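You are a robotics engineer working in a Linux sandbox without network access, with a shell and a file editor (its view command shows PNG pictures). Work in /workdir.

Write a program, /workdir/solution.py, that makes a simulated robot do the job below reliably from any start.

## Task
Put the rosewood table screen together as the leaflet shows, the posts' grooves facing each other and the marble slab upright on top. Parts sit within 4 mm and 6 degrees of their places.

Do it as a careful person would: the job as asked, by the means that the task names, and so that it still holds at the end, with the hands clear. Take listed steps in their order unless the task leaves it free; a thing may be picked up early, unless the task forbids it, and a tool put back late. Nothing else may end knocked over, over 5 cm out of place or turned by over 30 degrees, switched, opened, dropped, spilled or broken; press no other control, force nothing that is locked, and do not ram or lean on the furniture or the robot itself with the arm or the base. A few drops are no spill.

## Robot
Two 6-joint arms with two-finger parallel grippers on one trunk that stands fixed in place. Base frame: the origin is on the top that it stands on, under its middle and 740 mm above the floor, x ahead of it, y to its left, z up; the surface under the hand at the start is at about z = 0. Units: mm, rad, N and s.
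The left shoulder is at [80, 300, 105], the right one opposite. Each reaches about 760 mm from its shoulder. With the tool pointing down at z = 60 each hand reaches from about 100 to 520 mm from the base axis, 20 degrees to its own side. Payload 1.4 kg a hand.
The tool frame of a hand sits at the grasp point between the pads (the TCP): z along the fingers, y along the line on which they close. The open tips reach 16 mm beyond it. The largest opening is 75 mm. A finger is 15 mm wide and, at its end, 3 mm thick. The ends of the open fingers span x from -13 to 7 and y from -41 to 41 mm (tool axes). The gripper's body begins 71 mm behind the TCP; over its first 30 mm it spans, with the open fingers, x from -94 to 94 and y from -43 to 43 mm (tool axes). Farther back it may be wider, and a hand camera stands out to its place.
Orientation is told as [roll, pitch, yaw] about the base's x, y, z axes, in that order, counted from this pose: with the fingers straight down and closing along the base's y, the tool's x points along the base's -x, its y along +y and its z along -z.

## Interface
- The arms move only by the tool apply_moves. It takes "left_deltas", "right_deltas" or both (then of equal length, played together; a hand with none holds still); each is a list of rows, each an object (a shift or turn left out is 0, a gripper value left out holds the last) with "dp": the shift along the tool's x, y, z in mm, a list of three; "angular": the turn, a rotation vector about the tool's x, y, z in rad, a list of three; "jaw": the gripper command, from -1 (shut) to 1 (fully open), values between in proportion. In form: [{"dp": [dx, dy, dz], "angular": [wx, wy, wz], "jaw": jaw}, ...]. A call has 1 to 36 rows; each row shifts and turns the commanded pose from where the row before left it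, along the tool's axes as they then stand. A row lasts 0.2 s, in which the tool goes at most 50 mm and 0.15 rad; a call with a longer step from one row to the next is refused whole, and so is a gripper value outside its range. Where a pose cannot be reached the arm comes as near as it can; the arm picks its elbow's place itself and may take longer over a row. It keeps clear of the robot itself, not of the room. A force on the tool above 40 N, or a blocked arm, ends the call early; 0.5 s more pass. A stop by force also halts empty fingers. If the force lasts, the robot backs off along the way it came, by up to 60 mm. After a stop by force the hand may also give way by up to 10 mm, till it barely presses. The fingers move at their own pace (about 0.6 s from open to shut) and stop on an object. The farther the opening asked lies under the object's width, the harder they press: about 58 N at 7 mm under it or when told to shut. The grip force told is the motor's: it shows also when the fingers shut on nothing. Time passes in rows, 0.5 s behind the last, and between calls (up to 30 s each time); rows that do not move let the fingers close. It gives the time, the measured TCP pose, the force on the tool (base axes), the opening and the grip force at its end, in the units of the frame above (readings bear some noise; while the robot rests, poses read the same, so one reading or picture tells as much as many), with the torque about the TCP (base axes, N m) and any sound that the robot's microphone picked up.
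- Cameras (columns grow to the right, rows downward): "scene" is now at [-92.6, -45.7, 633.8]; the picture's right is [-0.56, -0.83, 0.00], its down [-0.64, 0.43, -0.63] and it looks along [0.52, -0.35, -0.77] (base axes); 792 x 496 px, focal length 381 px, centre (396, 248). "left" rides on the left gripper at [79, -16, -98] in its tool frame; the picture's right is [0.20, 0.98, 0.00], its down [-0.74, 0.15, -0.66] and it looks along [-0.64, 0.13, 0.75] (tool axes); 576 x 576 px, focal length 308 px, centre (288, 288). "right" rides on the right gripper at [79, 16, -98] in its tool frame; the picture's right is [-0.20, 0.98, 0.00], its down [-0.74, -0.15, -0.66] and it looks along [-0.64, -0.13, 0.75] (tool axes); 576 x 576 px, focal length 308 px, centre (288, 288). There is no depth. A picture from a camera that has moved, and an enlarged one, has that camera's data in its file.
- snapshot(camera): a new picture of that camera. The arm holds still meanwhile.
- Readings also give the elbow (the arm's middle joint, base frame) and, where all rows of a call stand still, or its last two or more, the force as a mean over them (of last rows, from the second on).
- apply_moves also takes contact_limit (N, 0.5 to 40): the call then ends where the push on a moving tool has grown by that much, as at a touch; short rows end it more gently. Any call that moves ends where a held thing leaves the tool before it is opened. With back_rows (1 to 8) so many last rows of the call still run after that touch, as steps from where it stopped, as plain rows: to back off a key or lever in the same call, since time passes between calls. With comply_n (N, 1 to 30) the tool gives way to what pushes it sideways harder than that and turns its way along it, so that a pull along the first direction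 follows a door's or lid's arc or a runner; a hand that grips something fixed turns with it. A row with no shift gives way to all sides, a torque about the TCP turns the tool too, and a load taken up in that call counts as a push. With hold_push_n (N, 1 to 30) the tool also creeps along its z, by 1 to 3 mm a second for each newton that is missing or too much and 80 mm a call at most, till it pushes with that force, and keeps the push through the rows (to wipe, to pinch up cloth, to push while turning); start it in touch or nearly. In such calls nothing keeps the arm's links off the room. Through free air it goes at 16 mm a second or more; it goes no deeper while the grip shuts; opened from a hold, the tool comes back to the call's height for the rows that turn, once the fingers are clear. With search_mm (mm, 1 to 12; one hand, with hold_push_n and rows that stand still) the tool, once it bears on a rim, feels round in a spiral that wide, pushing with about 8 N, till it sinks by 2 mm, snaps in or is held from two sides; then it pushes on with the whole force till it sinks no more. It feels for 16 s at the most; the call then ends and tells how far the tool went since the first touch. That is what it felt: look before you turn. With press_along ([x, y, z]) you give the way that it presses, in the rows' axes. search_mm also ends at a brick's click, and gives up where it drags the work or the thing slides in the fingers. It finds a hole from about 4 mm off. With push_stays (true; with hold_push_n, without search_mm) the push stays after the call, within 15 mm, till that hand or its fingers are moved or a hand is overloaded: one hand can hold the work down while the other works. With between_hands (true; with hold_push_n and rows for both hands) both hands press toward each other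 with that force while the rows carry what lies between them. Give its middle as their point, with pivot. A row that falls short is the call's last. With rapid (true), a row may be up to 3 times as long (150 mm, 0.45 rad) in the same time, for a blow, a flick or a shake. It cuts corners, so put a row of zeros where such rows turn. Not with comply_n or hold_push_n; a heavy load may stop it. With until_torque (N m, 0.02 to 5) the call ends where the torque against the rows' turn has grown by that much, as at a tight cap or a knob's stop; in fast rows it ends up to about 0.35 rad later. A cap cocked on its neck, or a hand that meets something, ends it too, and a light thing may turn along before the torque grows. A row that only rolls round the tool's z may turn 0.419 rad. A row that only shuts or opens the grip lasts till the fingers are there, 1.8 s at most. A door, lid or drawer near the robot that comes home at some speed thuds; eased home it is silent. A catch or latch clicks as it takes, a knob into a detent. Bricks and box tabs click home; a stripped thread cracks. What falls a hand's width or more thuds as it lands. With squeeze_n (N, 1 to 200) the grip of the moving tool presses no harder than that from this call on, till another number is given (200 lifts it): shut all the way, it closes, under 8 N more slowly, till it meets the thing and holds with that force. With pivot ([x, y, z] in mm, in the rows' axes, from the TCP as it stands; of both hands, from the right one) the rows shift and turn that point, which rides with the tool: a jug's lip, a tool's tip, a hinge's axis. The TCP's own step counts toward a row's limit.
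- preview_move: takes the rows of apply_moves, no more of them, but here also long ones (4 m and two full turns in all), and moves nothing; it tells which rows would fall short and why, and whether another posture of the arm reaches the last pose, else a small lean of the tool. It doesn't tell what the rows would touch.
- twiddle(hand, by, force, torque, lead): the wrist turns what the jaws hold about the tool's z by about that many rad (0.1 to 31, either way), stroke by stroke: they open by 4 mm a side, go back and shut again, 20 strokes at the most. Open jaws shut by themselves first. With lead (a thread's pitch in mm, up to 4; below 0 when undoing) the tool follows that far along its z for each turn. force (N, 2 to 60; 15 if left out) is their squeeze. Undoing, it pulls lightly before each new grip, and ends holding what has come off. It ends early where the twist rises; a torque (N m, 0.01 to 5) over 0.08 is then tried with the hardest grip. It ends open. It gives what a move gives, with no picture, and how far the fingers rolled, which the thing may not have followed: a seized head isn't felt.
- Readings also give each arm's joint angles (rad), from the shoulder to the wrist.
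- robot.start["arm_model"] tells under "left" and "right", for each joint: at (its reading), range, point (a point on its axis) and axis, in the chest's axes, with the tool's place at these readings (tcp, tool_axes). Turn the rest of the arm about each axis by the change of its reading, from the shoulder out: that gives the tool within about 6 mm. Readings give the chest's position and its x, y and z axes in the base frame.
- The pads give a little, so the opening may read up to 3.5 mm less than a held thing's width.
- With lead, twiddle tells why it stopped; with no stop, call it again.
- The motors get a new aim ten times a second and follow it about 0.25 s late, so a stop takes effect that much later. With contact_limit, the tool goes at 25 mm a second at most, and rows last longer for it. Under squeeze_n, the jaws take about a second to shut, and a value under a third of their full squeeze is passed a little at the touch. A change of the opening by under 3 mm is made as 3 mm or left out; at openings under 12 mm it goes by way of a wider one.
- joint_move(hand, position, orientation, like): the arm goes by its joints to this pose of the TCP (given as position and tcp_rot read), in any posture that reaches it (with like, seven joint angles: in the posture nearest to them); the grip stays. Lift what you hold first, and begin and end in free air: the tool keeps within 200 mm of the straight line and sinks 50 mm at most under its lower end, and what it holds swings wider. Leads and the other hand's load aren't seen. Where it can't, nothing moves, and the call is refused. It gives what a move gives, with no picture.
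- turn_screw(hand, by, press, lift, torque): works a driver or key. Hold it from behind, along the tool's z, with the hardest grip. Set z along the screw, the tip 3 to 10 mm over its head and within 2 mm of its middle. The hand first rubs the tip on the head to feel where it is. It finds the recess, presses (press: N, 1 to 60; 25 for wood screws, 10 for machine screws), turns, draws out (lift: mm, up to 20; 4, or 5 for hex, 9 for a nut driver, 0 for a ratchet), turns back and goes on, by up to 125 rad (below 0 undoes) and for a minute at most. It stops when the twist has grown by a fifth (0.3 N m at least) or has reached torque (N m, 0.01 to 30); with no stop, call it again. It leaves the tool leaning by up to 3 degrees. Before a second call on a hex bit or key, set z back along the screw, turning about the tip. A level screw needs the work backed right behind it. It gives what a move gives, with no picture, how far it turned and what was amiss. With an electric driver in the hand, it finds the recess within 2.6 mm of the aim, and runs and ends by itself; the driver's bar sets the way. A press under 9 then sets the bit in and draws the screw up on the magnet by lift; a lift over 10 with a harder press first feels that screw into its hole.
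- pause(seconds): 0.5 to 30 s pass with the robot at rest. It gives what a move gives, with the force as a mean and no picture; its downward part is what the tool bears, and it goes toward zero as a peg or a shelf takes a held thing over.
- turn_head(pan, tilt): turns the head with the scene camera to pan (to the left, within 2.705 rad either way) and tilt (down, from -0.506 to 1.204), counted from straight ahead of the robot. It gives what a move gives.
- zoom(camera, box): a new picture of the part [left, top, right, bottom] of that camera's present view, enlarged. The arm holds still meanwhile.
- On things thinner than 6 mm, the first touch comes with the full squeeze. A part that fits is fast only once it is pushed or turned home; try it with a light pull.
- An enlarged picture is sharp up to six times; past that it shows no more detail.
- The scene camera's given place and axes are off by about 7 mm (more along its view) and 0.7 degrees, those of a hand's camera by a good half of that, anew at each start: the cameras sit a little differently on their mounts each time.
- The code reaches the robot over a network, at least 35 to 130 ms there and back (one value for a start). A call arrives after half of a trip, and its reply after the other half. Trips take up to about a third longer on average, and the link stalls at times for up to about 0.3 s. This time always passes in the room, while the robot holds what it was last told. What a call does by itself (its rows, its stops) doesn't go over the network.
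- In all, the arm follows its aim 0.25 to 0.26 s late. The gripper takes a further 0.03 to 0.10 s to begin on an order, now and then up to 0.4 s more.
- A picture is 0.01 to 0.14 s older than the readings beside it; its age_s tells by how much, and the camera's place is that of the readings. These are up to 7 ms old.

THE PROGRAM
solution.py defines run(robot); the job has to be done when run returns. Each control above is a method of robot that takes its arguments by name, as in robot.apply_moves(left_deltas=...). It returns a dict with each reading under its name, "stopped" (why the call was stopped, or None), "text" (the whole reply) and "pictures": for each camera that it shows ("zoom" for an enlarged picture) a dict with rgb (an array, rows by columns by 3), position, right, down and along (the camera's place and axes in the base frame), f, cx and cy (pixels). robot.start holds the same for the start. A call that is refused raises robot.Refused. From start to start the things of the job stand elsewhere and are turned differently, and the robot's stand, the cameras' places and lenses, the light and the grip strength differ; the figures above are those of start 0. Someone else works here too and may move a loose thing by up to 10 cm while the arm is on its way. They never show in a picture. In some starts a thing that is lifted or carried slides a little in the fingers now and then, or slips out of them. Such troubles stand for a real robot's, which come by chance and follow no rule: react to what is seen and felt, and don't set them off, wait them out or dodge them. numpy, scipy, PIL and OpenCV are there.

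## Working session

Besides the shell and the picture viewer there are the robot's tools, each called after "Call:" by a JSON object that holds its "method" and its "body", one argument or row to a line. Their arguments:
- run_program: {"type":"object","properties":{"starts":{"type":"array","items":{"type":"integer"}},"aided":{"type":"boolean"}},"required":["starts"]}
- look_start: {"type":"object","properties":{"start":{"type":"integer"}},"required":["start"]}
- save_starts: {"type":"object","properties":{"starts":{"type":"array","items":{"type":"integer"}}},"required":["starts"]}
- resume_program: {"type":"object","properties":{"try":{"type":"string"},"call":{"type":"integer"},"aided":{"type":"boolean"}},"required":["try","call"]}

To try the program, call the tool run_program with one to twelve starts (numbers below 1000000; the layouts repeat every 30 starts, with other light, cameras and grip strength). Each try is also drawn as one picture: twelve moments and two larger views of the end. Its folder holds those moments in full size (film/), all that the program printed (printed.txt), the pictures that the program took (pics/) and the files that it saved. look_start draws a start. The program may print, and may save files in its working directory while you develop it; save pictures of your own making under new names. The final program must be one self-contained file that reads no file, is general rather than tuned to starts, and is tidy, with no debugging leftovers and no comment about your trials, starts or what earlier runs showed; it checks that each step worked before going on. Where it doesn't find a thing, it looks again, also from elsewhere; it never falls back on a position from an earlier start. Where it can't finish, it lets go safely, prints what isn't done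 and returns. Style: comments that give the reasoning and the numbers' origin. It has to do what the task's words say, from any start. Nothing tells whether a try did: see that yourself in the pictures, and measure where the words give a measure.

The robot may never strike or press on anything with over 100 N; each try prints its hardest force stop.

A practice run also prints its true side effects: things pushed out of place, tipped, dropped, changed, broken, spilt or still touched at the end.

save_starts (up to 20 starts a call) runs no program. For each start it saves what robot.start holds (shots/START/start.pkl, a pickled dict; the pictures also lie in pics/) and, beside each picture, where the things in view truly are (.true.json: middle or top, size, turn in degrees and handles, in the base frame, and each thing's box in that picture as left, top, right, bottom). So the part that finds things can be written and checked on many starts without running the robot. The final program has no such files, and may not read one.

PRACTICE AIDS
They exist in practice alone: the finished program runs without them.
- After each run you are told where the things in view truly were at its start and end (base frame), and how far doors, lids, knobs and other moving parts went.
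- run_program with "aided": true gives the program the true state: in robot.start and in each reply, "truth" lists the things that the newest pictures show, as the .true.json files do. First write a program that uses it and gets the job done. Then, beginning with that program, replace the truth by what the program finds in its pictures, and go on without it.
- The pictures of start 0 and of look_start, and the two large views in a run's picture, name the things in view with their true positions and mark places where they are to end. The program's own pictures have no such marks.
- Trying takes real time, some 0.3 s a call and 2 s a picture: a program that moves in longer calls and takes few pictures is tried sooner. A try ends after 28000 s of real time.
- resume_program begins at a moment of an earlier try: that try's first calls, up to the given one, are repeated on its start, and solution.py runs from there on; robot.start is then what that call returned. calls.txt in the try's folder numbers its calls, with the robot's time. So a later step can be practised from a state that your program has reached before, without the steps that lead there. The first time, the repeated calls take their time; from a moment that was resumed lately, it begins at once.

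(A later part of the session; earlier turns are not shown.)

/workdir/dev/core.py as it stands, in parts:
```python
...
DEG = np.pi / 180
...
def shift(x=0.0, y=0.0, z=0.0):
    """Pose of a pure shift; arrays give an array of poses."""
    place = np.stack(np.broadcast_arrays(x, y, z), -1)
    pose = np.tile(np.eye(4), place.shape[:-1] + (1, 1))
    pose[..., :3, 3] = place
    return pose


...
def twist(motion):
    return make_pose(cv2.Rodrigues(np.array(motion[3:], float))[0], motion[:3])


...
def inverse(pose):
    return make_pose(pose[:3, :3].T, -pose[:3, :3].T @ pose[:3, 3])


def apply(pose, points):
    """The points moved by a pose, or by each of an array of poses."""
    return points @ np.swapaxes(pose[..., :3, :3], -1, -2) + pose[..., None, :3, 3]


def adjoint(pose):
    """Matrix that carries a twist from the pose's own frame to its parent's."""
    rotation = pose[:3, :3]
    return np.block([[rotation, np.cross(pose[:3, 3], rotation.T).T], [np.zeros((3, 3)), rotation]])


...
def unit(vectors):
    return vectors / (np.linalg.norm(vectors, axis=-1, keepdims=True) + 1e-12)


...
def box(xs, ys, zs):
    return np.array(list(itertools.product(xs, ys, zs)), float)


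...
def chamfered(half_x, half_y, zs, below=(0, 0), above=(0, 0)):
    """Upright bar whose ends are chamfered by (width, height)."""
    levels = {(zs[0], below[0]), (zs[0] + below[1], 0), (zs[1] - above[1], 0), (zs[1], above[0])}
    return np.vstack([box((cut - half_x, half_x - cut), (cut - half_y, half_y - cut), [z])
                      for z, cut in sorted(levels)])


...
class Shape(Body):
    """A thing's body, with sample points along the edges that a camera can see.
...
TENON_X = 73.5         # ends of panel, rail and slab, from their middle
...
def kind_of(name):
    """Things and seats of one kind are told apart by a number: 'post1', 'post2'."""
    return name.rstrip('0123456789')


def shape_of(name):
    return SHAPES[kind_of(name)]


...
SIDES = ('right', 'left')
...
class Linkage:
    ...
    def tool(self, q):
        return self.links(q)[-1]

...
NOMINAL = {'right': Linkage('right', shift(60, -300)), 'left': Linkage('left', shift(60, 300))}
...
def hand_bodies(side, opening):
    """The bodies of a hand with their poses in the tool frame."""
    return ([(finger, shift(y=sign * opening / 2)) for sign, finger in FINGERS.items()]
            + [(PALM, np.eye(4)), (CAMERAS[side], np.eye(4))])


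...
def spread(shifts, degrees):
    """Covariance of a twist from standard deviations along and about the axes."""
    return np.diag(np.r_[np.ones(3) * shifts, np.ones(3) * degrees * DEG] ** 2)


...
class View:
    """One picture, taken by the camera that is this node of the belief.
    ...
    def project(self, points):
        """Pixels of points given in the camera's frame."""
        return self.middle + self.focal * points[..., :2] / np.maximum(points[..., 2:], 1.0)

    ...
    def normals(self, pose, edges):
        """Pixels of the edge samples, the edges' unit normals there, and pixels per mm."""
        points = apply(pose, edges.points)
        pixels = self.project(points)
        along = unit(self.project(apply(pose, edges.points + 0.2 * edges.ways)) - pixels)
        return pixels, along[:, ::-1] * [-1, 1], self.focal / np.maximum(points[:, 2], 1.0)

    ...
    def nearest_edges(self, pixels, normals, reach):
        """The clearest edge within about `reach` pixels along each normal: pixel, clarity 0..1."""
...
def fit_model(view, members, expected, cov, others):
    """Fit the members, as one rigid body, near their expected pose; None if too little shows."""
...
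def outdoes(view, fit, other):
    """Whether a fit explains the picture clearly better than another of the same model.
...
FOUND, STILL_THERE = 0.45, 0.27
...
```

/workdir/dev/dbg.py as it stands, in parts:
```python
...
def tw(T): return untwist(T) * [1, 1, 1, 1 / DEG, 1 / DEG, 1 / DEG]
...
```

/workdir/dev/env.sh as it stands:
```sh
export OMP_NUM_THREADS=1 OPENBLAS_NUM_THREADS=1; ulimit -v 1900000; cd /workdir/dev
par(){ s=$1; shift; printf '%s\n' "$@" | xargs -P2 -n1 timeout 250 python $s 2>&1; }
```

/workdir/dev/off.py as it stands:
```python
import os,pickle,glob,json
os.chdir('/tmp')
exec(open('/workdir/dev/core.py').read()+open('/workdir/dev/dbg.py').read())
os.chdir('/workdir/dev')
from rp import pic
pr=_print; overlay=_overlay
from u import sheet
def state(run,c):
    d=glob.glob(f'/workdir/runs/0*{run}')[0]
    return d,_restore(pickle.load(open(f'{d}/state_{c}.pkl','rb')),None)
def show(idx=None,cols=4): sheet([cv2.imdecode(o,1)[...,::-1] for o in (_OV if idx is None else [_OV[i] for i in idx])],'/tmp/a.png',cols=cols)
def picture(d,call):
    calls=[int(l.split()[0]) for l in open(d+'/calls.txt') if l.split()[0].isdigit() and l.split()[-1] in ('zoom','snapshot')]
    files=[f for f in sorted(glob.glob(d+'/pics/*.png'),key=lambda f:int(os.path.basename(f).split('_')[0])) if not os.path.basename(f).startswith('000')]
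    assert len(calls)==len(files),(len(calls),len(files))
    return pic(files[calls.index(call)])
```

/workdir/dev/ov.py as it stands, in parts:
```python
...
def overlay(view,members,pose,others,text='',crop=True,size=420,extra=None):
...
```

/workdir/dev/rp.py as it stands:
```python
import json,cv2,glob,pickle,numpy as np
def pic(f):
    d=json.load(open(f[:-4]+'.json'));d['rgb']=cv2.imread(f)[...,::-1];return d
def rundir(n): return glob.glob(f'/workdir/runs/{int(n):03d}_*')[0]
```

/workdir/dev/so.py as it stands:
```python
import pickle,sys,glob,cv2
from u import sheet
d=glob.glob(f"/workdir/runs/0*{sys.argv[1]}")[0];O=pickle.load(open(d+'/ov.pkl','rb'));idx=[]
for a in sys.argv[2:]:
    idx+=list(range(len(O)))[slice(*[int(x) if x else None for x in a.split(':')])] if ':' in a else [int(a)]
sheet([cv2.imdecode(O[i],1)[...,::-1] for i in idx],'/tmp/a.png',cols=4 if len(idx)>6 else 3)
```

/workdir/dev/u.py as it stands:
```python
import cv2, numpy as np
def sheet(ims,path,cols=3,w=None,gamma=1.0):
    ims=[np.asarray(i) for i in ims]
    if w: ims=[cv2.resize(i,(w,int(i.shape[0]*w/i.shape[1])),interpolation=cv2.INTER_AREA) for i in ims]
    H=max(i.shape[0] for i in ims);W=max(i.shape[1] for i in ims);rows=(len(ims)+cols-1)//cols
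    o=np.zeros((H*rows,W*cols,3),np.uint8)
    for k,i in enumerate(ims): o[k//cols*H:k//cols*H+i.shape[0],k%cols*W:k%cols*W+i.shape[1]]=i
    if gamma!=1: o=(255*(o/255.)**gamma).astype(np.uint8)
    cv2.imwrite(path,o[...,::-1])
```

```bash
cd /workdir; cat src/d_belief.py
```

```text
# ---------------------------------------------------------------------------------------------
# What is believed: where things are, and how the robot's readings err
# ---------------------------------------------------------------------------------------------

# A joint's true angle is its reading plus these terms.  Each row gives the spread, in degrees,
# for the six joints; the sizes come from fitting the terms to many views of a thing at rest.
JOINT_TERMS = DEG * np.array([
    [0.6, 0.6, 0.8, 2.2, 1.8, 1.8],           # a fixed offset
    [0.0, 0.05, 0.08, 0.3, 0.3, 0.3],         # bending, per N m of the weight's torque
    [0.0, 0.15, 0.0, 0.15, 0.15, 0.1],        # play, taken up on the side of that torque
    [0.07, 0.05, 0.05, 0.07, 0.07, 0.15],     # play, taken up by the last motion
    [0.1, 0.1, 0.15, 0.25, 0.2, 0.15],        # per rad away from the working posture
    [0.1, 0.07, 0.09, 0.15, 0.12, 0.15]])     # the rest, which holds only near one posture
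USUAL_BENDING = DEG * np.array([0, 0.04, 0.14, 0.45, 0, 0])
WORKING_POSTURE = np.array([0, 0.3, 1.6, 0.8, 0, 0])
REST_RANGE = 0.6       # rad of joint motion over which that rest is forgotten
# Rough weights in N: (link, weight, place in the link's frame).
LINK_WEIGHTS = ((1, 13.7, (0, 0, 132)), (2, 9.8, (122, 0, 30)), (3, 4.4, (0, 0, -74)),
                (4, 3.9, (0, 0, -30)), (6, 5.9, (-39, 0, -81)))
NO_LOAD = (0.0, (0, 0, 0))    # weight of a held thing, and its place in the tool frame


def spread(shifts, degrees):
    """Covariance of a twist from standard deviations along and about the axes."""
    return np.diag(np.r_[np.ones(3) * shifts, np.ones(3) * degrees * DEG] ** 2)


def on_table(name, pose, millimetres, degrees):
    """Covariance, in its own frame, of a thing that can only shift and turn on the table."""
    into = adjoint(make_pose(pose[:3, :3].T, shape_of(name).centre))
    return into @ spread([millimetres, millimetres, 0.1], np.array([0.05, 0.05, degrees])) @ into.T


class Belief:
    """An error-state Kalman filter over a tree of frames.

    Cameras and things are nodes with a pose relative to a parent: the base (None), a hand, the
    head, the holder or the stand.  A hand's pose follows from its arm's base, the joint readings
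    and the error terms above.  One fit of a thing in a picture corrects everything on the way between the two.
    """

    def __init__(self):
        self.cov = np.zeros((0, 0))
        self.slots, self.parent, self.local = {}, {}, {}
        self.terms, self.joints, self.lag, self.opening, self.load = {}, {}, {}, {}, {}
        for side in SIDES:
            self.reset(side, np.diag(JOINT_TERMS.ravel() ** 2))
            self.terms[side] = np.zeros(JOINT_TERMS.shape)
            self.terms[side][1] = USUAL_BENDING
            self.lag[side], self.load[side] = np.zeros(6), NO_LOAD
            # An arm's base was found up to 17 mm and 1 degree from where the readings have it.
            self.put(f'{side} base', None, NOMINAL[side].base, spread([12, 12, 5], np.array([0.4, 0.8, 0.2])))

    def reset(self, name, cov):
        """Forget how the name's error was tied to the others, and give it this covariance."""
        if name not in self.slots:
            self.slots[name] = slice(len(self.cov), len(self.cov) + len(cov))
            self.cov = np.pad(self.cov, (0, len(cov)))
        slot = self.slots[name]
        self.cov[slot], self.cov[:, slot] = 0, 0
        self.cov[slot, slot] = cov

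    def put(self, name, parent, pose, cov):
        self.parent[name], self.local[name] = parent, pose
        self.reset(name, cov)

    def hand_over(self, name, side, grasp):
        """Tie a thing to the hand that has gripped it: the pads centre it and square it up."""
        pose, rates = self.relative(side, name)
        free, slot = np.diag([1, 0, 1, 0, 1, 0]), self.slots[name]
        self.parent[name], self.local[name] = side, twist(free @ untwist(pose @ grasp)) @ inverse(grasp)
        rates = adjoint(grasp) @ free @ adjoint(pose) @ rates
        self.cov[slot] = rates @ self.cov
        self.cov[:, slot] = self.cov @ rates.T
        self.loosen(name, adjoint(grasp) @ spread(0.4, np.array([1.0, 0.6, 1.0])) @ adjoint(grasp).T)

    def drop(self, name):
        for member in self.family(name):
            del self.parent[member], self.local[member]

    def loosen(self, name, cov):
        self.cov[self.slots[name], self.slots[name]] += cov

    def things(self):
        return [name for name in self.parent if kind_of(name) in SHAPES]

    def family(self, name):
        return [name] + [other for other in self.things() if self.parent[other] == name]

    def scene(self):
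        """Poses in the base frame of all things that are not in a hand."""
        return {name: self.pose(name) for name in self.things() if self.parent[name] not in SIDES}

    def read_arm(self, side, joints, aimed, opening):
        """Take in new readings of an arm, and the joint angles that it was aimed at."""
        moved = np.linalg.norm(joints - self.joints.get(side, joints))
        keep = np.exp(-moved / REST_RANGE)
        rest = slice(self.slots[side].stop - 6, self.slots[side].stop)
        self.terms[side][-1] *= keep
        self.cov[rest] *= keep
        self.cov[:, rest] *= keep
        self.cov[rest, rest] += (1 - keep ** 2) * np.diag(JOINT_TERMS[-1] ** 2)
        self.joints[side], self.opening[side] = joints, opening
        self.lag[side] = np.tanh(np.nan_to_num(aimed - joints) / 0.004)

    def torques(self, side, q):
        """N m with which the weights turn each joint at these readings."""
        links, torque = NOMINAL[side].links(q), np.zeros(6)
        for link, weight, place in (*LINK_WEIGHTS, (6, *self.load[side])):
            point = links[link][:3] @ [*place, 1]
            for joint in range(min(link + 1, 6)):
                arm, axis = point - links[joint][:3, 3], links[joint][:3, JOINT_AXES[joint]]
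                torque[joint] += weight * (arm[0] * axis[1] - arm[1] * axis[0]) / 1000
        return torque

    def factors(self, side, q):
        """What each error term is multiplied by at these joint readings."""
        torque = self.torques(side, q)
        return np.array([np.ones(6), torque, np.tanh(torque / 0.04), self.lag[side],
                         q - WORKING_POSTURE, np.ones(6)])

    def linkage(self, side, near=WORKING_POSTURE):
        """The arm's true kinematics near a posture."""
        return Linkage(side, self.local[f'{side} base'], (self.terms[side] * self.factors(side, near)).sum(0))

    def frame(self, name):
        """Pose in the base frame, and its twist there for each error of the state."""
        if name is None:
            return np.eye(4), np.zeros((6, len(self.cov)))
        if name in SIDES:
            q, rates = self.joints[name], self.frame(f'{name} base')[1]
            factors, links = self.factors(name, q), self.linkage(name, q).links(q)
            axes = np.array([adjoint(link)[:, 3 + axis] for link, axis in zip(links, JOINT_AXES)]).T
            rates[:, self.slots[name]] = np.hstack([axes * row for row in factors])
            return links[-1], rates
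        pose, rates = self.frame(self.parent[name])
        pose = pose @ self.local[name]
        rates[:, self.slots[name]] = adjoint(pose)
        return pose, rates

    def pose(self, name):
        if name is None:
            return np.eye(4)
        if name in SIDES:
            return self.linkage(name, self.joints[name]).tool(self.joints[name])
        return self.pose(self.parent[name]) @ self.local[name]

    def relative(self, observer, name):
        """The name's pose as seen from the observer, and its own-frame twist for each error."""
        (near, near_rates), (far, far_rates) = self.frame(observer), self.frame(name)
        return inverse(near) @ far, adjoint(inverse(far)) @ (far_rates - near_rates)

    def doubt(self, observer, name):
        """Covariance of that relative pose."""
        rates = self.relative(observer, name)[1]
        return rates @ self.cov @ rates.T

    def observe(self, observer, name, measured, information):
        """Iterated Kalman update with a measured relative pose and its information matrix."""
        applied = np.zeros(len(self.cov))
        for _ in range(3):
            pose, rates = self.relative(observer, name)
            linked = self.cov @ rates.T
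            gain = linked @ np.linalg.solve(np.eye(6) + information @ rates @ linked, information)
            step = gain @ (untwist(inverse(pose) @ measured) + rates @ applied) - applied
            applied += step
            for node in self.parent:
                self.local[node] = self.local[node] @ twist(step[self.slots[node]])
            for side in SIDES:
                self.terms[side] += step[self.slots[side]].reshape(JOINT_TERMS.shape)
        self.cov -= gain @ linked.T
        self.cov = (self.cov + self.cov.T) / 2

    def bodies(self):
        """Name, body and pose of everything that can stand in a camera's way."""
        found = [(name, shape_of(name), self.pose(name)) for name in self.things()]
        for side in SIDES:
            q = self.joints[side]
            found += [(side, *piece) for piece in self.linkage(side, q).bodies(q, self.opening[side])]
        return found + [('trunk', *piece) for piece in self.fixed_bodies()]

    def fixed_bodies(self):
        return [(TRUNK, np.eye(4))] + [(TURRET, self.local[f'{side} base']) for side in SIDES]
```

```bash
cd /workdir/dev; . ./env.sh; cat > c5.py <<'EOF'
from off import *
import sys,collections
def hands(side,cam,w): return [(b,inverse(cam)@p,1.0) for b,p in hand_bodies(side,w)[:3]]
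W={'post':19,'bracket':7,'panel':7,'rail':17,'slab':13.6}
res=collections.defaultdict(list);CASES=((0,0),(3,0),(7,0),(13,0),(0,4),(4,-4),(6,8))
t0=_tm.time()
for run in sys.argv[1].split(','):
  d=glob.glob('/workdir/runs/0*'+run)[0];O=pickle.load(open(d+'/obs.pkl','rb'));first={};cnt=0
  for o in O:
    n=o['name']
    if o['parent'] not in SIDES: 
        first.pop(n,None); continue
    if o['observer']=='scene camera' or n=='stand': continue
    side=o['parent']; cnt=cnt+1 if n in first else 0
    if cnt not in (0,2): continue
    try: v=View("r",picture(d,o["call"]))
    except Exception: continue
    mem=[(shape_of(n),np.eye(4))];oth=hands(side,o['cam'],W[kind_of(n)])
    def covs(held):
        A=adjoint(inverse(held)); g=NOMINAL[side].tool(o['joints'][side])[2,:3]*[1,0,1]; g=np.r_[unit(g),0,0,0]
        return A@spread([.5,.4,.5],np.array([.7,.6,.7]))@A.T, [A@(spread([1.2,.5,1.2],np.array([2,5,2]))+49*np.outer(g,g))@A.T,A@spread([9,1,9],np.array([5,10,5]))@A.T], g
    if n not in first:
        t,f,g=covs(o['local']); a=fit_model(v,mem,inverse(o['cam'])@o['local'],2*t,oth); first[n]=o['cam']@a.pose; continue
    row=[]
    for k,(s,p) in enumerate(CASES):
        t,f,g=covs(first[n]); held=twist(g*s+[0,0,0,0,p*DEG,0])@first[n]; exp=inverse(o['cam'])@held; t,f,g=covs(held)
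        a=fit_model(v,mem,exp,0.5*t,oth);mv=False
        if not a: continue
        for ff in f:
            b=fit_model(v,mem,exp,ff,oth)
            if b and outdoes(v,b,a) and b.support>STILL_THERE: a=b;mv=True
        e=tw(inverse(first[n])@o['cam']@a.pose)
        if not(run=='25_start50' and n=='slab'): res[kind_of(n),k].append((mv,np.hypot(e[0],e[1]),abs(e[2])))
        row.append(f"{'M' if mv else '-'}{e[0]:5.1f}{e[2]:5.1f}{e[4]:5.1f}")
    if row[0][0]=='M' or n=='slab' and len(sys.argv)>2: pr(run[-2:],o['call'],n[:2]+n[-1],'|'.join(row))
for kind in W:
    if res[kind,0]: pr(kind,len(res[kind,0]),*[f"| {np.mean([r[0] for r in res[kind,k]]):.1f} xy {np.median([r[1] for r in res[kind,k]]):.1f} {np.percentile([r[1] for r in res[kind,k]],85):.1f} z {np.percentile([r[2] for r in res[kind,k]],85):.0f}" for k in range(len(CASES))])
pr(round(_tm.time()-t0),'s')
EOF
python c5.py 25_start50,25_start35,25_start46,25_start43,25_start60 1
```

```text
Traceback (most recent call last):
  File "/workdir/dev/c5.py", line 6, in <module>
    t0=_tm.time()
       ^^^
NameError: name '_tm' is not defined
```

```bash
cd /workdir/dev; . ./env.sh; sed -i 's/import sys,collections/import sys,collections,time as _tm/' c5.py; python c5.py 25_start50,25_start35,25_start46,25_start43,25_start60 1
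```

```text
50 200 po2 M  0.6 -2.9  0.7|M -0.2 -2.0  0.2|M -0.3 -2.0  0.2|M  0.2 -1.7  0.5|M -0.2 -2.1  0.2|M -0.3 -2.0  0.2|M -0.2 -2.1  0.2
50 271 br2 M  0.1 -4.7  1.4|M  0.1 -4.7  1.4|M  0.1 -4.7  1.4|M -0.4 -4.5  1.0|M  0.2 -4.7  1.6|M -0.1 -4.6  1.2|M  0.3 -4.7  1.8
50 499 slb - -0.1  0.0  0.0|- -0.1  3.0  0.1|- -0.1  7.0  0.1|-  0.0 13.0  0.1|M -2.6  2.3  1.2|M  2.7  0.6 -1.1|--21.4  6.9  8.0
35 60 po2 M  1.5 -2.3 -2.4|M  1.5 -2.3 -2.4|M  1.6 -2.3 -2.5|M  1.6 -2.3 -2.6|M  1.5 -2.3 -2.7|M  1.6 -2.3 -2.1|M  1.5 -2.4 -3.4
35 187 po1 M  0.3  0.3  0.1|M  0.3  0.3  0.1|M  0.3  0.3  0.1|M  0.3  0.3  0.1|M  0.3  0.3  0.1|M  0.3  0.3  0.0|M  0.3  0.3  0.1
35 260 br2 M -1.0 -2.0  2.7|M -1.0 -2.0  2.7|M -1.0 -2.0  2.7|M -1.0 -2.0  2.7|M -1.0 -2.0  2.8|M -1.0 -2.0  2.6|M -0.9 -2.1  3.0
35 385 pal M  2.4  3.0 -2.9|M  2.3  3.2 -2.9|M  2.2  3.4 -3.0|M  2.1  3.7 -3.0|M  2.3  3.0 -2.8|M  2.3  3.3 -2.9|M  2.1  3.3 -2.9
35 519 slb - -0.0  0.1  0.0|- -0.2  3.0  0.1|- -0.2  7.0  0.1|- -0.2 13.0  0.1|M -2.0  0.9  0.7|--10.1  5.9  4.0|M  0.5  0.1 -0.3
46 492 slb -  0.1 -0.0 -0.0|- -0.1  3.0  0.0|- -0.2  7.0  0.0|- -0.3 13.0  0.0|M -2.4 -3.4  0.9|M -1.9 -0.1  0.8|M  1.9 -0.2 -0.8
43 419 slb M -2.1  1.4 -0.1|M  4.3  2.4 -1.8|M  3.3  7.5 -1.6|-  0.3 12.9  0.1|M -2.4  1.1  0.2|M  5.9  4.9 -2.9|M -1.7  1.5 -0.2
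60 109 po2 M -1.8 -0.4 -1.2|M -0.4 -0.0  0.0|M -0.4 -0.0  0.0|M -0.3 -0.0 -0.0|M -0.4 -0.0 -0.1|M -0.4 -0.0  0.2|M -2.1 -0.4 -1.5
60 490 slb - -0.0  0.0  0.0|M  0.9  0.4 -0.3|M  1.2  0.5 -0.4|M  2.2  1.0 -0.8|M -0.7 -0.3  0.4|M  2.0  0.8 -0.7|M -1.9 -0.7  0.9
post 20 | 0.2 xy 0.1 1.1 z 0 | 0.8 xy 0.6 2.8 z 1 | 1.0 xy 0.5 1.2 z 0 | 1.0 xy 0.6 1.4 z 1 | 0.8 xy 1.0 2.3 z 1 | 0.9 xy 0.5 1.2 z 0 | 1.0 xy 0.9 2.3 z 1
bracket 15 | 0.1 xy 0.1 0.5 z 0 | 0.9 xy 0.4 0.7 z 2 | 1.0 xy 0.4 0.8 z 2 | 1.0 xy 0.5 0.7 z 2 | 0.3 xy 1.4 1.9 z 2 | 1.0 xy 0.3 1.0 z 1 | 0.9 xy 0.5 0.9 z 5
panel 5 | 0.2 xy 0.4 1.4 z 1 | 0.8 xy 1.0 1.6 z 3 | 1.0 xy 0.9 1.5 z 2 | 1.0 xy 0.9 1.5 z 2 | 1.0 xy 1.0 1.6 z 2 | 1.0 xy 1.0 1.6 z 2 | 1.0 xy 0.9 1.6 z 2
rail 5 | 0.0 xy 0.0 0.1 z 0 | 1.0 xy 0.2 0.7 z 0 | 1.0 xy 0.2 0.6 z 1 | 0.8 xy 0.4 0.9 z 8 | 1.0 xy 0.2 0.4 z 1 | 1.0 xy 0.2 0.4 z 0 | 1.0 xy 0.4 1.9 z 3
slab 4 | 0.2 xy 0.2 1.4 z 1 | 0.5 xy 0.6 2.8 z 3 | 0.5 xy 0.7 2.3 z 7 | 0.2 xy 0.3 1.4 z 13 | 1.0 xy 2.2 2.5 z 2 | 0.8 xy 3.9 8.2 z 5 | 1.0 xy 1.9 2.0 z 1
66 s
```

```bash
cd /workdir/dev; . ./env.sh; cat > c6.py <<'EOF'
from off import *
import sys
d=glob.glob('/workdir/runs/0*'+sys.argv[1])[0];O=pickle.load(open(d+'/obs.pkl','rb'))
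O=[o for o in O if o['name']=='slab' and o['parent'] in SIDES and o['observer']!='scene camera'];o=O[2];side=o['parent']
v=View('r',picture(d,o['call']));mem=[(shape_of('slab'),np.eye(4))];oth=[(b,inverse(o['cam'])@p,1.0) for b,p in hand_bodies(side,13.6)[:3]]
held=o['cam']@O[0]['measured'];A=adjoint(inverse(held));g=np.r_[unit(NOMINAL[side].tool(o['joints'][side])[2,:3]*[1,0,1]),0,0,0];ims=[]
for s in range(-16,8,2):
    exp=inverse(o['cam'])@twist(g*s)@held
    f=fit_model(v,mem,exp,A@spread([1,.5,1],np.array([1,1,1]))@A.T,oth)
    px,nr,sc=v.normals(f.pose,f.edges);t,cl=v.nearest_edges(px,nr,3);short=np.abs(f.edges.ways[:,1])>.9
    pr(s,round(f.support,2),len(px),short.sum(),(cl[short]*100).round(),(((t-px)*nr).sum(1)/sc)[short],tw(inverse(held)@o['cam']@f.pose))
    if s in(-14,0): ims.append(overlay(v,mem,f.pose,oth,str(s),576))
sheet(ims,'/tmp/a.png',cols=2)
EOF
python c6.py 25_start46;python c6.py 25_start50
```

```text
-16 0.7 166 5 [ 6. 13.  1.  7.  5.] [-0.2  0.1  0.  -0.1 -0.1] [ -0.8  -0.2 -15.5  -0.1   0.4   0. ]
-14 0.72 166 5 [ 9. 12.  4.  4.  3.] [0.3 0.2 0.4 0.3 0. ] [ -0.9  -0.2 -13.9  -0.1   0.4  -0. ]
-12 0.71 164 5 [ 7.  2. 12. 13.  4.] [-0.   0.1 -0.  -0.1 -0.3] [ -0.    0.1 -11.8   0.    0.1   0. ]
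-10 0.68 162 5 [3. 2. 3. 2. 3.] [ 0.   0.4 -0.3  0.  -0.6] [-0.8 -0.2 -9.5 -0.1  0.4  0. ]
-8 0.7 164 6 [ 1.  2.  2.  7.  6. 10.] [-0.2  0.3 -0.1 -0.1 -0.1 -0. ] [-1.  -0.2 -7.5 -0.1  0.5 -0. ]
-6 0.74 162 3 [13. 13. 12.] [ 0.1 -0.   0.4] [-0.9 -0.2 -5.5 -0.1  0.4 -0. ]
-4 0.75 162 3 [28. 11. 15.] [-0.  -0.1  0.4] [-0.6 -0.1 -3.6 -0.   0.3 -0. ]
-2 0.75 164 3 [ 6. 17.  7.] [ 0.2 -0.1  0.1] [-0.4 -0.  -1.9  0.   0.2 -0. ]
0 0.75 164 3 [67. 68. 71.] [ 0.1 -0.  -0. ] [ 0.1  0.2 -0.   0.1 -0.1  0. ]
2 0.75 164 3 [66. 67. 72.] [0.2 0.1 0.1] [-1.5 -0.   0.8  0.   0.6 -0. ]
4 0.73 164 3 [19. 14.  5.] [ 0.   0.3 -0.2] [-0.3  0.1  3.8  0.1  0.1 -0. ]
6 0.73 167 3 [20.  8. 32.] [-0.3 -0.4 -0. ] [-0.7 -0.   5.9  0.   0.2 -0. ]
-16 0.71 130 6 [98. 98. 89. 91. 93. 97.] [ 0.5  0.6  0.1  0.   0.  -0. ] [ -1.8   0.1 -15.5   0.1   0.5  -0.4]
-14 0.75 132 6 [98. 98. 98. 88. 94. 96.] [-0.1 -0.  -0.  -0.  -0.  -0.1] [  0.   -0.1 -14.1   0.   -0.1  -0.4]
-12 0.7 134 6 [ 5.  7. 95.  6. 10.  5.] [-0.  -0.5  0.1 -0.1  0.3  0.2] [ -1.2  -0.  -11.7   0.1   0.3  -0.4]
-10 0.7 136 6 [ 4.  1. 96.  2.  9.  6.] [-0.1 -0.2 -0.2  0.3 -0.1 -0.1] [  1.1  -0.2 -10.4  -0.   -0.5  -0.4]
-8 0.81 138 6 [ 3. 95.  3.  1.  2.  2.] [-0.3 -0.1  0.3  0.1  0.  -0.1] [ 1.1 -0.2 -8.5 -0.  -0.5 -0.4]
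-6 0.85 140 6 [95.  9.  5.  6.  7.  2.] [-0.2  0.2  0.2 -0.2  0.2  0. ] [ 1.2 -0.3 -6.5 -0.  -0.5 -0.4]
-4 0.84 142 6 [5. 4. 5. 7. 2. 1.] [ 0.  -0.  -0.2 -0.2 -0.1 -0.2] [ 0.  -0.2 -4.1  0.  -0.1 -0.4]
-2 0.83 144 6 [7. 4. 3. 3. 4. 3.] [-0.2 -0.1  0.4 -0.1  0.1 -0.2] [ 0.1 -0.2 -2.1  0.  -0.1 -0.4]
0 0.82 146 6 [4. 5. 9. 5. 4. 4.] [ 0.  -0.1  0.  -0.2 -0.1 -0.1] [-0.1 -0.2 -0.   0.   0.  -0.4]
2 0.8 149 6 [ 3.  2.  8.  4.  1. 10.] [ 0.2 -0.3 -0.1 -0.1 -0.3  0.4] [ 0.1 -0.2  1.9  0.  -0.  -0.4]
4 0.78 154 6 [ 9.  5.  5.  5.  5. 15.] [-0.1 -0.2  0.1 -0.4 -0.  -0.3] [ 0.3 -0.2  3.8  0.  -0.1 -0.4]
6 0.75 160 6 [ 6.  1.  2.  5.  6. 16.] [ 0.  -0.1 -0.2 -0.2  0.  -0.4] [-0.  -0.2  5.8  0.   0.  -0.4]
```

```bash
cd /workdir/dev; . ./env.sh; cat > c7.py <<'EOF'
from off import *
import sys
d=glob.glob('/workdir/runs/0*'+sys.argv[1])[0];O=pickle.load(open(d+'/obs.pkl','rb'))
O=[o for o in O if o['name']=='slab' and o['parent'] in SIDES and o['observer']!='scene camera'];o=O[2];side=o['parent']
v=View('r',picture(d,o['call']));mem=[(shape_of('slab'),np.eye(4))];oth=[(b,inverse(o['cam'])@p,1.0) for b,p in hand_bodies(side,13.6)[:3]]
held=o['cam']@O[0]['measured'];A=adjoint(inverse(held));g=np.r_[unit(NOMINAL[side].tool(o['joints'][side])[2,:3]*[1,0,1]),0,0,0];ims=[];R=[]
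for s in range(-18,4,3):
  for p in range(-6,7,2):
   for x in (-3,0,3):
    exp=inverse(o['cam'])@twist(g*s+[0,0,0,0,p*DEG,0])@held@shift(x)
    f=fit_model(v,mem,exp,A@spread([1.5,.5,1.5],np.array([1,1.5,1]))@A.T,oth)
    px,nr,sc=v.normals(f.pose,f.edges);t,cl=v.nearest_edges(px,nr,3);short=np.abs(f.edges.ways[:,1])>.9
    R.append((f.support,cl[short].mean(),tw(inverse(held)@o['cam']@f.pose),f))
R.sort(key=lambda r:-r[0]-.15*r[1])
for r in R[:8]: pr(round(r[0],2),round(r[1],2),r[2])
f=R[0][3]
im=(255*(v.rgb/255)**.6).astype(np.uint8);im=cv2.resize(im,None,fx=1.6,fy=1.6)
for p in v.project(apply(f.pose,f.edges.points)): cv2.circle(im,tuple(((p+.5)*1.6).astype(int).tolist()),1,(0,255,0),-1)
cv2.imwrite('/tmp/a.png',im[:,150:750,::-1])
EOF
python c7.py 25_start50
```

```text
0.79 0.95 [ -1.7   0.  -14.8   0.1   0.6  -0.4]
0.76 0.96 [  0.3  -0.1 -14.    0.   -0.2  -0.4]
0.75 0.95 [ -1.2   0.  -14.7   0.1   0.3  -0.4]
0.86 0.2 [-0.9 -0.1 -7.5  0.1  0.3 -0.4]
0.85 0.21 [ 1.1 -0.3 -6.6 -0.  -0.5 -0.4]
0.84 0.2 [-3.1  0.1 -8.3  0.1  1.2 -0.4]
0.72 0.94 [ -3.8   0.2 -15.7   0.1   1.4  -0.4]
0.72 0.96 [ -2.8   0.1 -15.9   0.1   0.9  -0.4]
```

View /tmp/a.png

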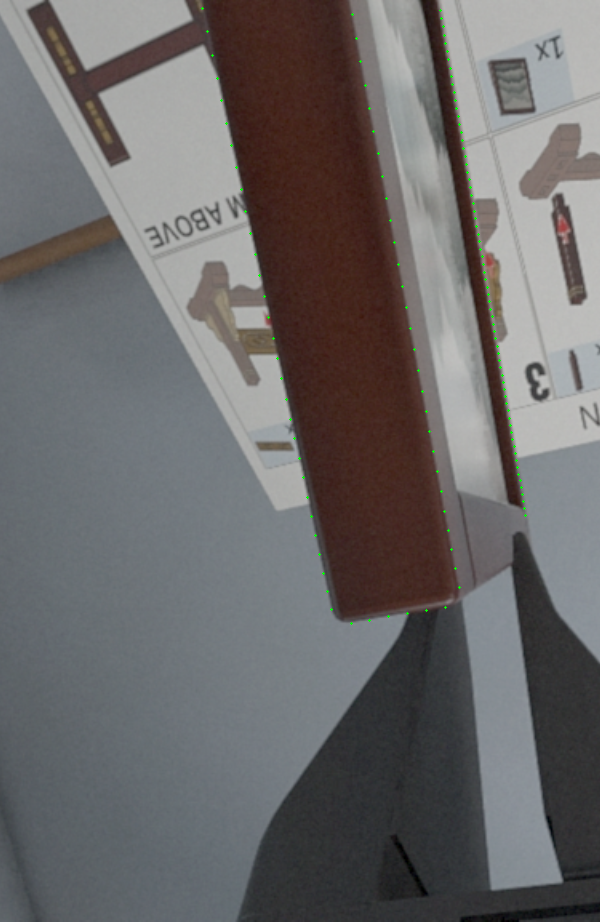

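```bash
cd /workdir/dev; . ./env.sh; cat > c8.py <<'EOF'
from off import *
import sys
def mk(h=7,x=67.8,r=(),top=165): return Shape([box((-x, x), (-h, h), (0, top)),chamfered(TENON_X, 4, (0, 70), below=(1.3, 2.5))], 'rosewood',rounded=r)
V={'asis':mk(),'round':mk(r=[0]),'6.7':mk(6.7),'6.5':mk(6.5),'r6.7':mk(6.7,r=[0])}
for d in sorted(glob.glob('/workdir/runs/02[1-5]*')+glob.glob('/workdir/runs/018*')):
  try: O=pickle.load(open(d+'/obs.pkl','rb'))
  except Exception: continue
  O=[o for o in O if o['name']=='slab' and o['parent'] in SIDES and o['observer']!='scene camera']
  for o in O[:3:2]:
    side=o['parent']
    try: v=View('r',picture(d,o['call']))
    except Exception as e: continue
    oth=[(b,inverse(o['cam'])@p,1.0) for b,p in hand_bodies(side,13.6)[:3]];held=O[0]['local'];A=adjoint(inverse(held));row=[]
    for k,S in V.items():
        f=fit_model(v,[(S,np.eye(4))],inverse(o['cam'])@held,A@spread([1,.5,1],np.array([1,1.5,1]))@A.T,oth);e=tw(inverse(held)@o['cam']@f.pose)
        row.append(f"{f.support:.2f} {e[0]:5.1f} {e[2]:4.1f} {e[4]:4.1f}")
    pr(d[-10:],side[0],' | '.join(row))
EOF
python c8.py
```

```text
023_start7 r 0.78  -0.2  0.1  0.1 | 0.87  -0.3  0.1  0.1 | 0.78  -0.5  0.0  0.1 | 0.78  -0.5 -0.0  0.2 | 0.88  -0.4  0.0  0.1
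023_start7 r 0.70  -0.3  0.1  0.1 | 0.73  -0.4  0.1  0.1 | 0.64  -0.4  0.1  0.1 | 0.64   0.1  0.3 -0.0 | 0.71  -0.1  0.2  0.0
25_start35 l 0.86   2.7  0.4 -0.8 | 0.81   3.0  0.2 -0.9 | 0.79   3.3  0.1 -1.0 | 0.78   3.1  0.2 -0.9 | 0.76   3.1  0.2 -0.9
25_start35 l 0.81   2.2  0.5 -0.6 | 0.72   2.6  0.4 -0.8 | 0.82  -0.4 -0.1  0.2 | 0.82   2.5  0.4 -0.7 | 0.71   2.7  0.4 -0.8
25_start43 r 0.44   0.2  0.1 -0.1 | 0.51  -1.4  0.3  0.5 | 0.48  -2.5  0.4  0.9 | 0.49   0.2  0.1 -0.1 | 0.52  -1.4  0.3  0.5
25_start43 r 0.48  -1.6  0.2  0.6 | 0.55  -2.6  0.4  0.9 | 0.49  -2.6  0.4  0.9 | 0.50  -2.6  0.4  0.9 | 0.55  -2.6  0.4  0.9
25_start46 l 0.74  -0.3 -0.2  0.1 | 0.79   0.3 -0.2 -0.1 | 0.77  -0.1 -0.2  0.1 | 0.81   0.4 -0.3 -0.1 | 0.77   0.6 -0.2 -0.2
25_start46 l 0.75  -0.2 -0.2  0.1 | 0.82   0.3 -0.2 -0.1 | 0.83   1.2 -0.0 -0.4 | 0.81   1.3 -0.0 -0.5 | 0.81   1.2 -0.0 -0.4
25_start50 r 0.91   5.1 -0.7 -1.8 | 0.74   0.3  0.0 -0.1 | 0.82  -0.0 -0.0 -0.0 | 0.81   5.0 -0.7 -1.8 | 0.74   0.2  0.0 -0.1
25_start50 r 0.78   1.4 -0.1 -0.5 | 0.63   0.4 -0.0 -0.2 | 0.73   0.5 -0.2 -0.2 | 0.72   0.7 -0.1 -0.3 | 0.62  -0.1  0.0  0.0
25_start60 r 0.82   0.4  0.1 -0.1 | 0.64   1.2 -0.1 -0.4 | 0.81   0.0 -0.1 -0.0 | 0.80   0.2 -0.0 -0.1 | 0.69   0.3  0.0 -0.1
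25_start60 r 0.83   0.3  0.1 -0.1 | 0.69   1.0 -0.2 -0.4 | 0.85  -0.3 -0.2  0.1 | 0.81  -0.2 -0.2  0.0 | 0.77   0.1 -0.1 -0.1
```

```bash
cd /workdir/dev; . ./env.sh; ./lg 25_start46 484 517 "line to .* w 2|jaw" | cut -c1-130; python so.py 25_start46 $(grep -E "fit .* c(49[5-9]|5[01][0-9]) " ../runs/025_start46/log.txt | grep -E "slab|stand" | awk '{print $3}' | sed -n '1,2p;4,8p' | tr '\n' ' ')
```

```text
[484] line to [354.7 92.8 194. ] miss [-0.1 0.7 -2.6] F [0.2 -0.6 -5.2] w 13.5
[485] fit 208 c485 l slab True 0.75/0.76/0.78 sh0.35 f 406 [0.1 -0.7 0.2 -0.2 -0.2 0.4]
[486] fit 209 c486 s post1 True 0.68/0.68/0.69 sh0.76 f 1159 [-0.1 -0. -0. -0.1 -0.1 0.4]
[486] fit 210 c486 s post2 True 0.65/0.65/0.65 sh0.59 f 1159 [0.1 -0.1 -0. -0. 0.2 -0.3]
[486] fit 211 c486 s stand True 0.53/0.53 sh0.60 f 1159 [0.1 -0. 0.1 0. -0. 0.1]
[490] fit 212 c490 l slab True 0.76/0.77/0.85 sh0.35 f 409 [-0. 0.1 0. 0.1 -0. -0. ]
[491] line to [272.2 -192.8 312.4] miss [0.8 0.9 2.4] F [0. -4.3 -1.9] w 13.5
[492] fit 213 c492 l slab True 0.75/0.76/0.84 sh0.35 f 408 [-0. 0. -0. 0. -0. 0.]
[492] tops [74.3 -0.1] [-73.6 0.1]
[493] line to [265.6 -190.9 308.9] miss [0.1 0.9 -1. ] F [0.8 -4.3 -1.1] w 13.5
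[494] line to [265.6 -190.9 308.9] miss [0.5 -0.5 -1.4] F [-0.2 -0.5 -2.9] w 13.5
[494] settled [-0.4 -0.4 -1.2] rot [0.1 0.4 -0.1] F [-0.2 -0.5 -2.9]
[495] fit 214 c495 s slab True 0.83/0.83/0.84 sh0.05 f 777 [-0.3 -0.2 0.2 0. 0. 0. ]
[496] fit 215 c496 l slab True 0.77/0.80/0.87 sh0.35 f 412 [-0. 0.1 0. 0. -0. -0. ]
[496] tops [74.3 -0.1] [-73.6 0.1]
[497] line to [265.6 -190.9 308.9] miss [0.3 0.1 -0.5] F [0.1 1. -4.4] w 13.5
[497] settled [0.5 0.7 -0.5] rot [0.1 -0. 0.2] F [0.1 1. -4.4]
[497] tops [74.3 -0.1] [-73.6 0.1]
[498] line to [265.5 -190.9 295.9] miss [-0. -1. -0.9] F [0. -6.9 0.4] w 13.5
[499] line to [261.2 -189.8 286.9] miss [-1.3 -0.5 -1.5] F [-0.1 -3.5 -0.9] w 13.5
[500] line to [271.9 -192.6 280.3] miss [-1. 0.1 2.1] F [-0.4 2.9 -4. ] w 13.5
[501] line to [272.1 -192.8 266.6] miss [-1.7 -0.5 -0.1] F [0.5 0.7 -3.7] w 13.5
[502] line to [272.1 -192.8 252.8] miss [-1. -1. -1.3] F [-0.4 -3.7 -2.5] w 13.5
[503] line to [272.1 -192.8 239. ] miss [-1.1 -1.3 -3.2] F [0.4 -1.7 -1.5] w 13.5
[504] line to [272.1 -192.8 225.2] miss [-1.3 -1.4 -13.9] F [0.4 -0.7 -1.7] w 13.5
[505] line to [272.1 -192.8 239.3] miss [-1.2 -0.9 -0.5] F [0.3 -0.3 -1.9] w 13.5
[505] ## rub 1.9 [-2. -0.6 -14.1] -> [-1.9 0.4 -14.8]
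[506] line to [272.1 -192.8 240. ] miss [7.1 -4.1 0.2] F [-0.1 3.5 -4.2] w 13.5
[506] ## rub 2.9 [-1.9 0.4 -14.8] -> [-0.1 -0.7 -16.2]
[508] line to [272.1 -192.8 241.5] miss [3. -5.5 1.9] F [-0.2 3.2 -3.7] w 13.5
[508] ## rub 3.9 [-0.1 -0.7 -16.2] -> [1.8 -2.1 -14.8]
[509] line to [269.2 -187.4 239.6] miss [4.4 -3.4 -0.2] F [1.8 -5.9 -0.5] w 13.5
[513] fit 216 c513 l stand True 0.76/0.82 sh0.02 f 489 [-0. -2.1 -1.2 -0.2 -0.1 -0.1]
[513] fit 217 c513 l slab True 0.78/0.84/0.84 sh0.13 f 489 [-0.1 0.1 -0.1 0.1 -0. -0.1]
[515] ## take stock
[516] fit 218 c516 s holder True 0.76/0.76 sh1.00 f 1240 [0.6 -0.5 -0. -0. 0. -0. ]
[517] fit 219 c517 s stand True 0.37/0.37 sh0.52 f 963 [0. 0.2 0.1 0. -0. -0.1]
[517] fit 220 c517 s slab True-MOVED 0.18/0.65/0.66 sh0.64 f 963 [-0.3 -0.1 0.8 1.1 -0.9 -0.2]
[517] ## c517 The screen is put together.
[517] ## sdr> sdr> p2r p1r> p1r* p1r* b1r b2r b3l b3l b4l plr rlr sdr> sbl***
[517] ## end calls 517 pics 136 real 771s sim 798s
```

View /tmp/a.png

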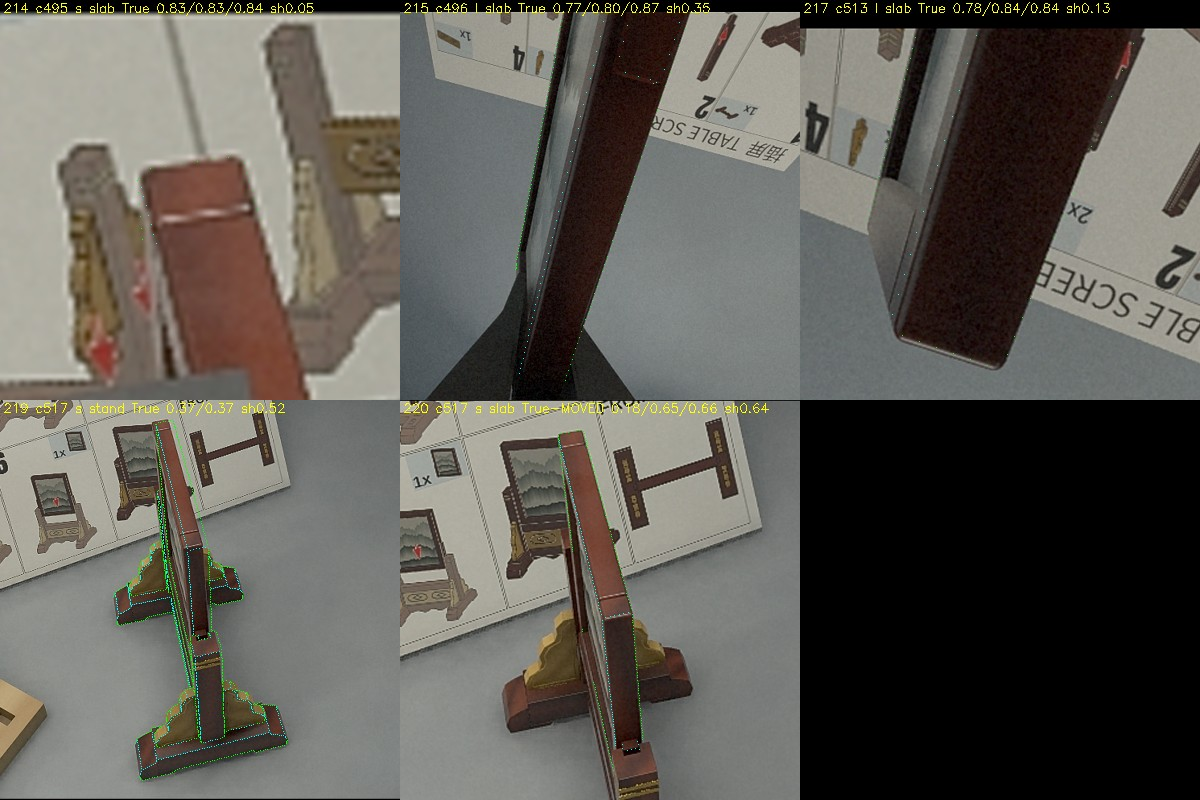

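```bash
cd /workdir/dev; . ./env.sh; grep -v -E "\]   at |learn miss" ../runs/025_start50/log.txt | awk -F'[][]' '$2+0>=529' | cut -c1-150 | sed -E 's/ +/ /g' | head -24; grep -A3 "plan.*slab" ../runs/025_start50/log.txt | grep -A2 ways | cut -c1-250;  ./lg 25_start60 165 182 | cut -c1-130; ./lg 25_start35 410 448 "line to" | cut -c1-130
```

```text
[529] line to [ 316.7 -193.1 315.9] miss [ 1. -0.5 0.5] F [0.8 0. 1.1] w 13.3
[529] ## rub 3.9 [ 1.5 -3.2 -18.3] -> [ 2.9 -2.1 -17.7]
[529] ## c529 The slab does not go home.
[530] line to [ 315.7 -192.6 326.6] miss [-1.8 -2. 0.8] F [-0.4 -0.9 -5.3] w 13.3
[532] fit 230 c532 s stand risenFalse 0.47/0.49 sh0.45 f 1441 [-0.5 0.2 0.9 0. 0.1 0.1]
[533] line to [ 315.7 -192.6 342.6] miss [-1.5 -1.2 1. ] F [-1.7 -0.6 -7.1] w 13.3
[534] fit 231 c534 r slab True-MOVED 0.54/0.62/0.18 sh0.39 f 455 [ 41.8 -2.6 -8.1 -0.8 -13.7 -0. ]
[535] fit 232 c535 s post1 True 0.80/0.80/0.80 sh0.32 f 1283 [ 0. 0.1 0. -0.1 -0. 0.1]
[535] fit 233 c535 s post2 True 0.75/0.75/0.76 sh0.76 f 1283 [-0.1 -0.2 -0. 0.1 -0.2 0.2]
[535] fit 234 c535 s stand True 0.51/0.51 sh0.51 f 1283 [ 0.1 0.1 0.1 -0. -0. 0. ]
[538] ## c538 Trouble: the right arm finds no free way.
[541] ## c541 Trouble: the right arm finds no free way.
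[541] ## c541 Trouble: the slab can be put nowhere.
[541] ## c541 Trouble: a pose is out of reach of the right arm.
[541] ## c541 Trouble: a pose is out of reach of the right arm.
[541] ## c541 Trouble: a pose is out of reach of the right arm.
[541] ## c541 Trouble: a pose is out of reach of the right arm.
[541] ## c541 Trouble: a pose is out of reach of the right arm.
[541] ## c541 Trouble: a pose is out of reach of the right arm.
[541] ## c541 Trouble: a pose is out of reach of the right arm.
[541] ## c541 Trouble: a pose is out of reach of the right arm.
[541] ## c541 Trouble: a pose is out of reach of the right arm.
[541] ## c541 Trouble: a pose is out of reach of the right arm.
[541] ## c541 Trouble: a pose is out of reach of the right arm.
[479] ways [array([[ 0.,  0., 48.]]), array([[ 0.,  0., 16.]]), array([[ 0.,  0., 16.]]), array([[ 0.,  0., 48.]])]
[480]    jaw 30 -> 29.9
[483]    swing right [0.56, 0.15, 1.59, 0.57, 0.66, 0.48] err mrad [-2.7  0.  -8.3  3.5 -4.7 -4.5]
[165] line to [248.2 -324.2 101. ] miss [0.8 0.4 -0.6] F [-0.2 0. 0.4] w 19.2
[166] fit 62 c166 r post1 True 0.46/0.49/0.47 sh0.56 f 364 [0. -0. 0. 0. 0.1 -0.2]
[166] fit 63 c166 r stand True 0.71/0.71 sh0.49 f 364 [0.7 -0.4 0. 0. -0.1 0. ]
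[167] line to [248.3 -324.8 95. ] miss [-0.5 1.9 0.5] F [0.9 0.4 0.5] w 19.2
[168] line to [248.3 -324.8 95. ] miss [1.8 -0.4 -0.6] F [-0.4 0.5 1. ] w 19.2
[169] line to [248.3 -324.8 95. ] miss [0.8 -1.3 0.1] F [0.7 0.3 1.8] w 19.2
[170] line to [248.3 -324.8 95. ] miss [-0.2 -0.7 0.5] F [0.7 -0.8 0.5] w 19.2
[170] settled [-0.5 -0.4 0.5] rot [-0.1 -0. 0.4] F [0.7 -0.8 0.5]
[171] fit 64 c171 s post1 True-MOVED 0.53/0.71/0.73 sh0.19 f 1232 [0.3 -0.7 0.7 -0.2 0.8 1.9]
[171] fit 65 c171 s stand True 0.73/0.73 sh0.29 f 1232 [0.2 -1.1 -0.4 -0.2 0. -0.1]
[172] fit 66 c172 r post1 True 0.46/0.48/0.47 sh0.50 f 362 [0.1 0.5 -0.7 0.6 -0.1 -0.5]
[172] fit 67 c172 r stand True 0.71/0.71 sh0.48 f 362 [-0.4 0.4 -0.3 0. 0.1 0. ]
[173] line to [248.1 -324.9 95.4] miss [-1.3 -1.4 0.2] F [0.6 -1.2 -0.2] w 19.2
[174] line to [248.1 -324.9 95.4] miss [0.7 0.2 -1.3] F [0. -0.1 0.4] w 19.2
[174] settled [0.8 0. -1.3] rot [0.4 0. 0.2] F [0. -0.1 0.4]
[175] line to [248.1 -324.9 81.9] miss [0.3 0.8 -0.9] F [0.6 0.7 1. ] w 19.2
[176] line to [248.1 -324.9 74.4] miss [-0. 0.3 -2.9] F [0.2 -0.3 4.1] w 19.2
[177] line to [248.1 -324.9 66.9] miss [-0.3 0.6 -2.5] F [-0.2 -0.8 4.6] w 19.2
[178] line to [248.4 -325.5 69.4] miss [0.5 0.1 -0.3] F [0.3 1.9 -0.1] w 19.2
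[179] jaw 36 -> 36.2
[180] line to [236.5 -338.8 78.3] miss [0.5 -0.2 0.9] F [-0.8 4.1 -1.6] w 36.2
[180] ## c180 Trouble: a pose is out of reach of the right arm.
[181] line to [286. -379.1 109.6] miss [2.2 1.6 1.5] F [-1.8 2.4 -1.4] w 36.2
[411] fit 185 c411 r rail True 0.63/0.64 sh1.00 f 612 [-0.4 0.3 -0.3 -0. -0.1 -0.4]
[413] fit 186 c413 r rail True 0.65/0.65 sh1.00 f 632 [-0.6 -0.9 -0.1 -0. -0. 0.1]
[414] settled [0. 0.5 0. ] rot [-0. -0.2 -0.4] F [0.5 -0.4 0.4]
[416] jaw 0.0 -> 17.1
[418] ## STOP apply_moves stopped in row 2 (right hand): the held thing left the tool; the commanded pose is now the measured one
[418] ## c418 Trouble: the right arm was stopped in row 2 (right hand): the held thing left the tool; the commanded pose is now th
[419] jaw 12.0 -> 12.0
[421] ## take stock
[422] fit 187 c422 s holder True 0.66/0.67 sh0.80 f 1121 [0.4 -1. -0.1 -0. -0. -0.1]
[423] fit 188 c423 s stand True 0.49/0.50 sh0.76 f 1102 [-0.2 0.1 0. 0. -0. 0.1]
[430] credit leaflet2 support 0.64 match 0.17 size 144
[430] fit 189 c430 s leaflet2 id 0.64 sh0.56 f 1009 [-11. 6. 0.4 0. 0.1 -3.9]
[431] fit 190 c431 s leaflet2 id 0.14 sh0.32 f 1285 [19.4 3.6 -0. -0. -0. 1.9]
[434] credit rail support 0.76 match 0.97 size 251
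[434] fit 191 c434 s rail id 0.76 sh1.00 f 1610 [-0.9 -0.2 -0.3 -0. -0. -0. ]
[434] ## c434 632s plan(0s) rail:r -> rail tilt 22 drop 0
[435] jaw 34 -> 34.0
[438] fit 192 c438 r rail True 0.60/0.61 sh1.00 f 580 [-0.5 0. -0.3 0. -0. 0.2]
[440] fit 193 c440 r rail True 0.62/0.62 sh1.00 f 592 [-0.2 0.2 -0.1 0. 0. 0. ]
[441] settled [0.5 -0.7 0.7] rot [0.1 -0.1 0.3] F [-0.2 -0.2 1.8]
[443] jaw 0.0 -> 17.1
[444] ## STOP apply_moves stopped in row 9 (right hand): the held thing left the tool; the commanded pose is now the measured one
[444] ## c444 Trouble: the right arm was stopped in row 9 (right hand): the held thing left the tool; the commanded pose is now th
[445] jaw 12.0 -> 12.0
[447] ## take stock
[448] fit 194 c448 s holder True 0.71/0.73 sh0.82 f 1026 [0.2 0.9 0.1 -0. -0. -0. ]
```

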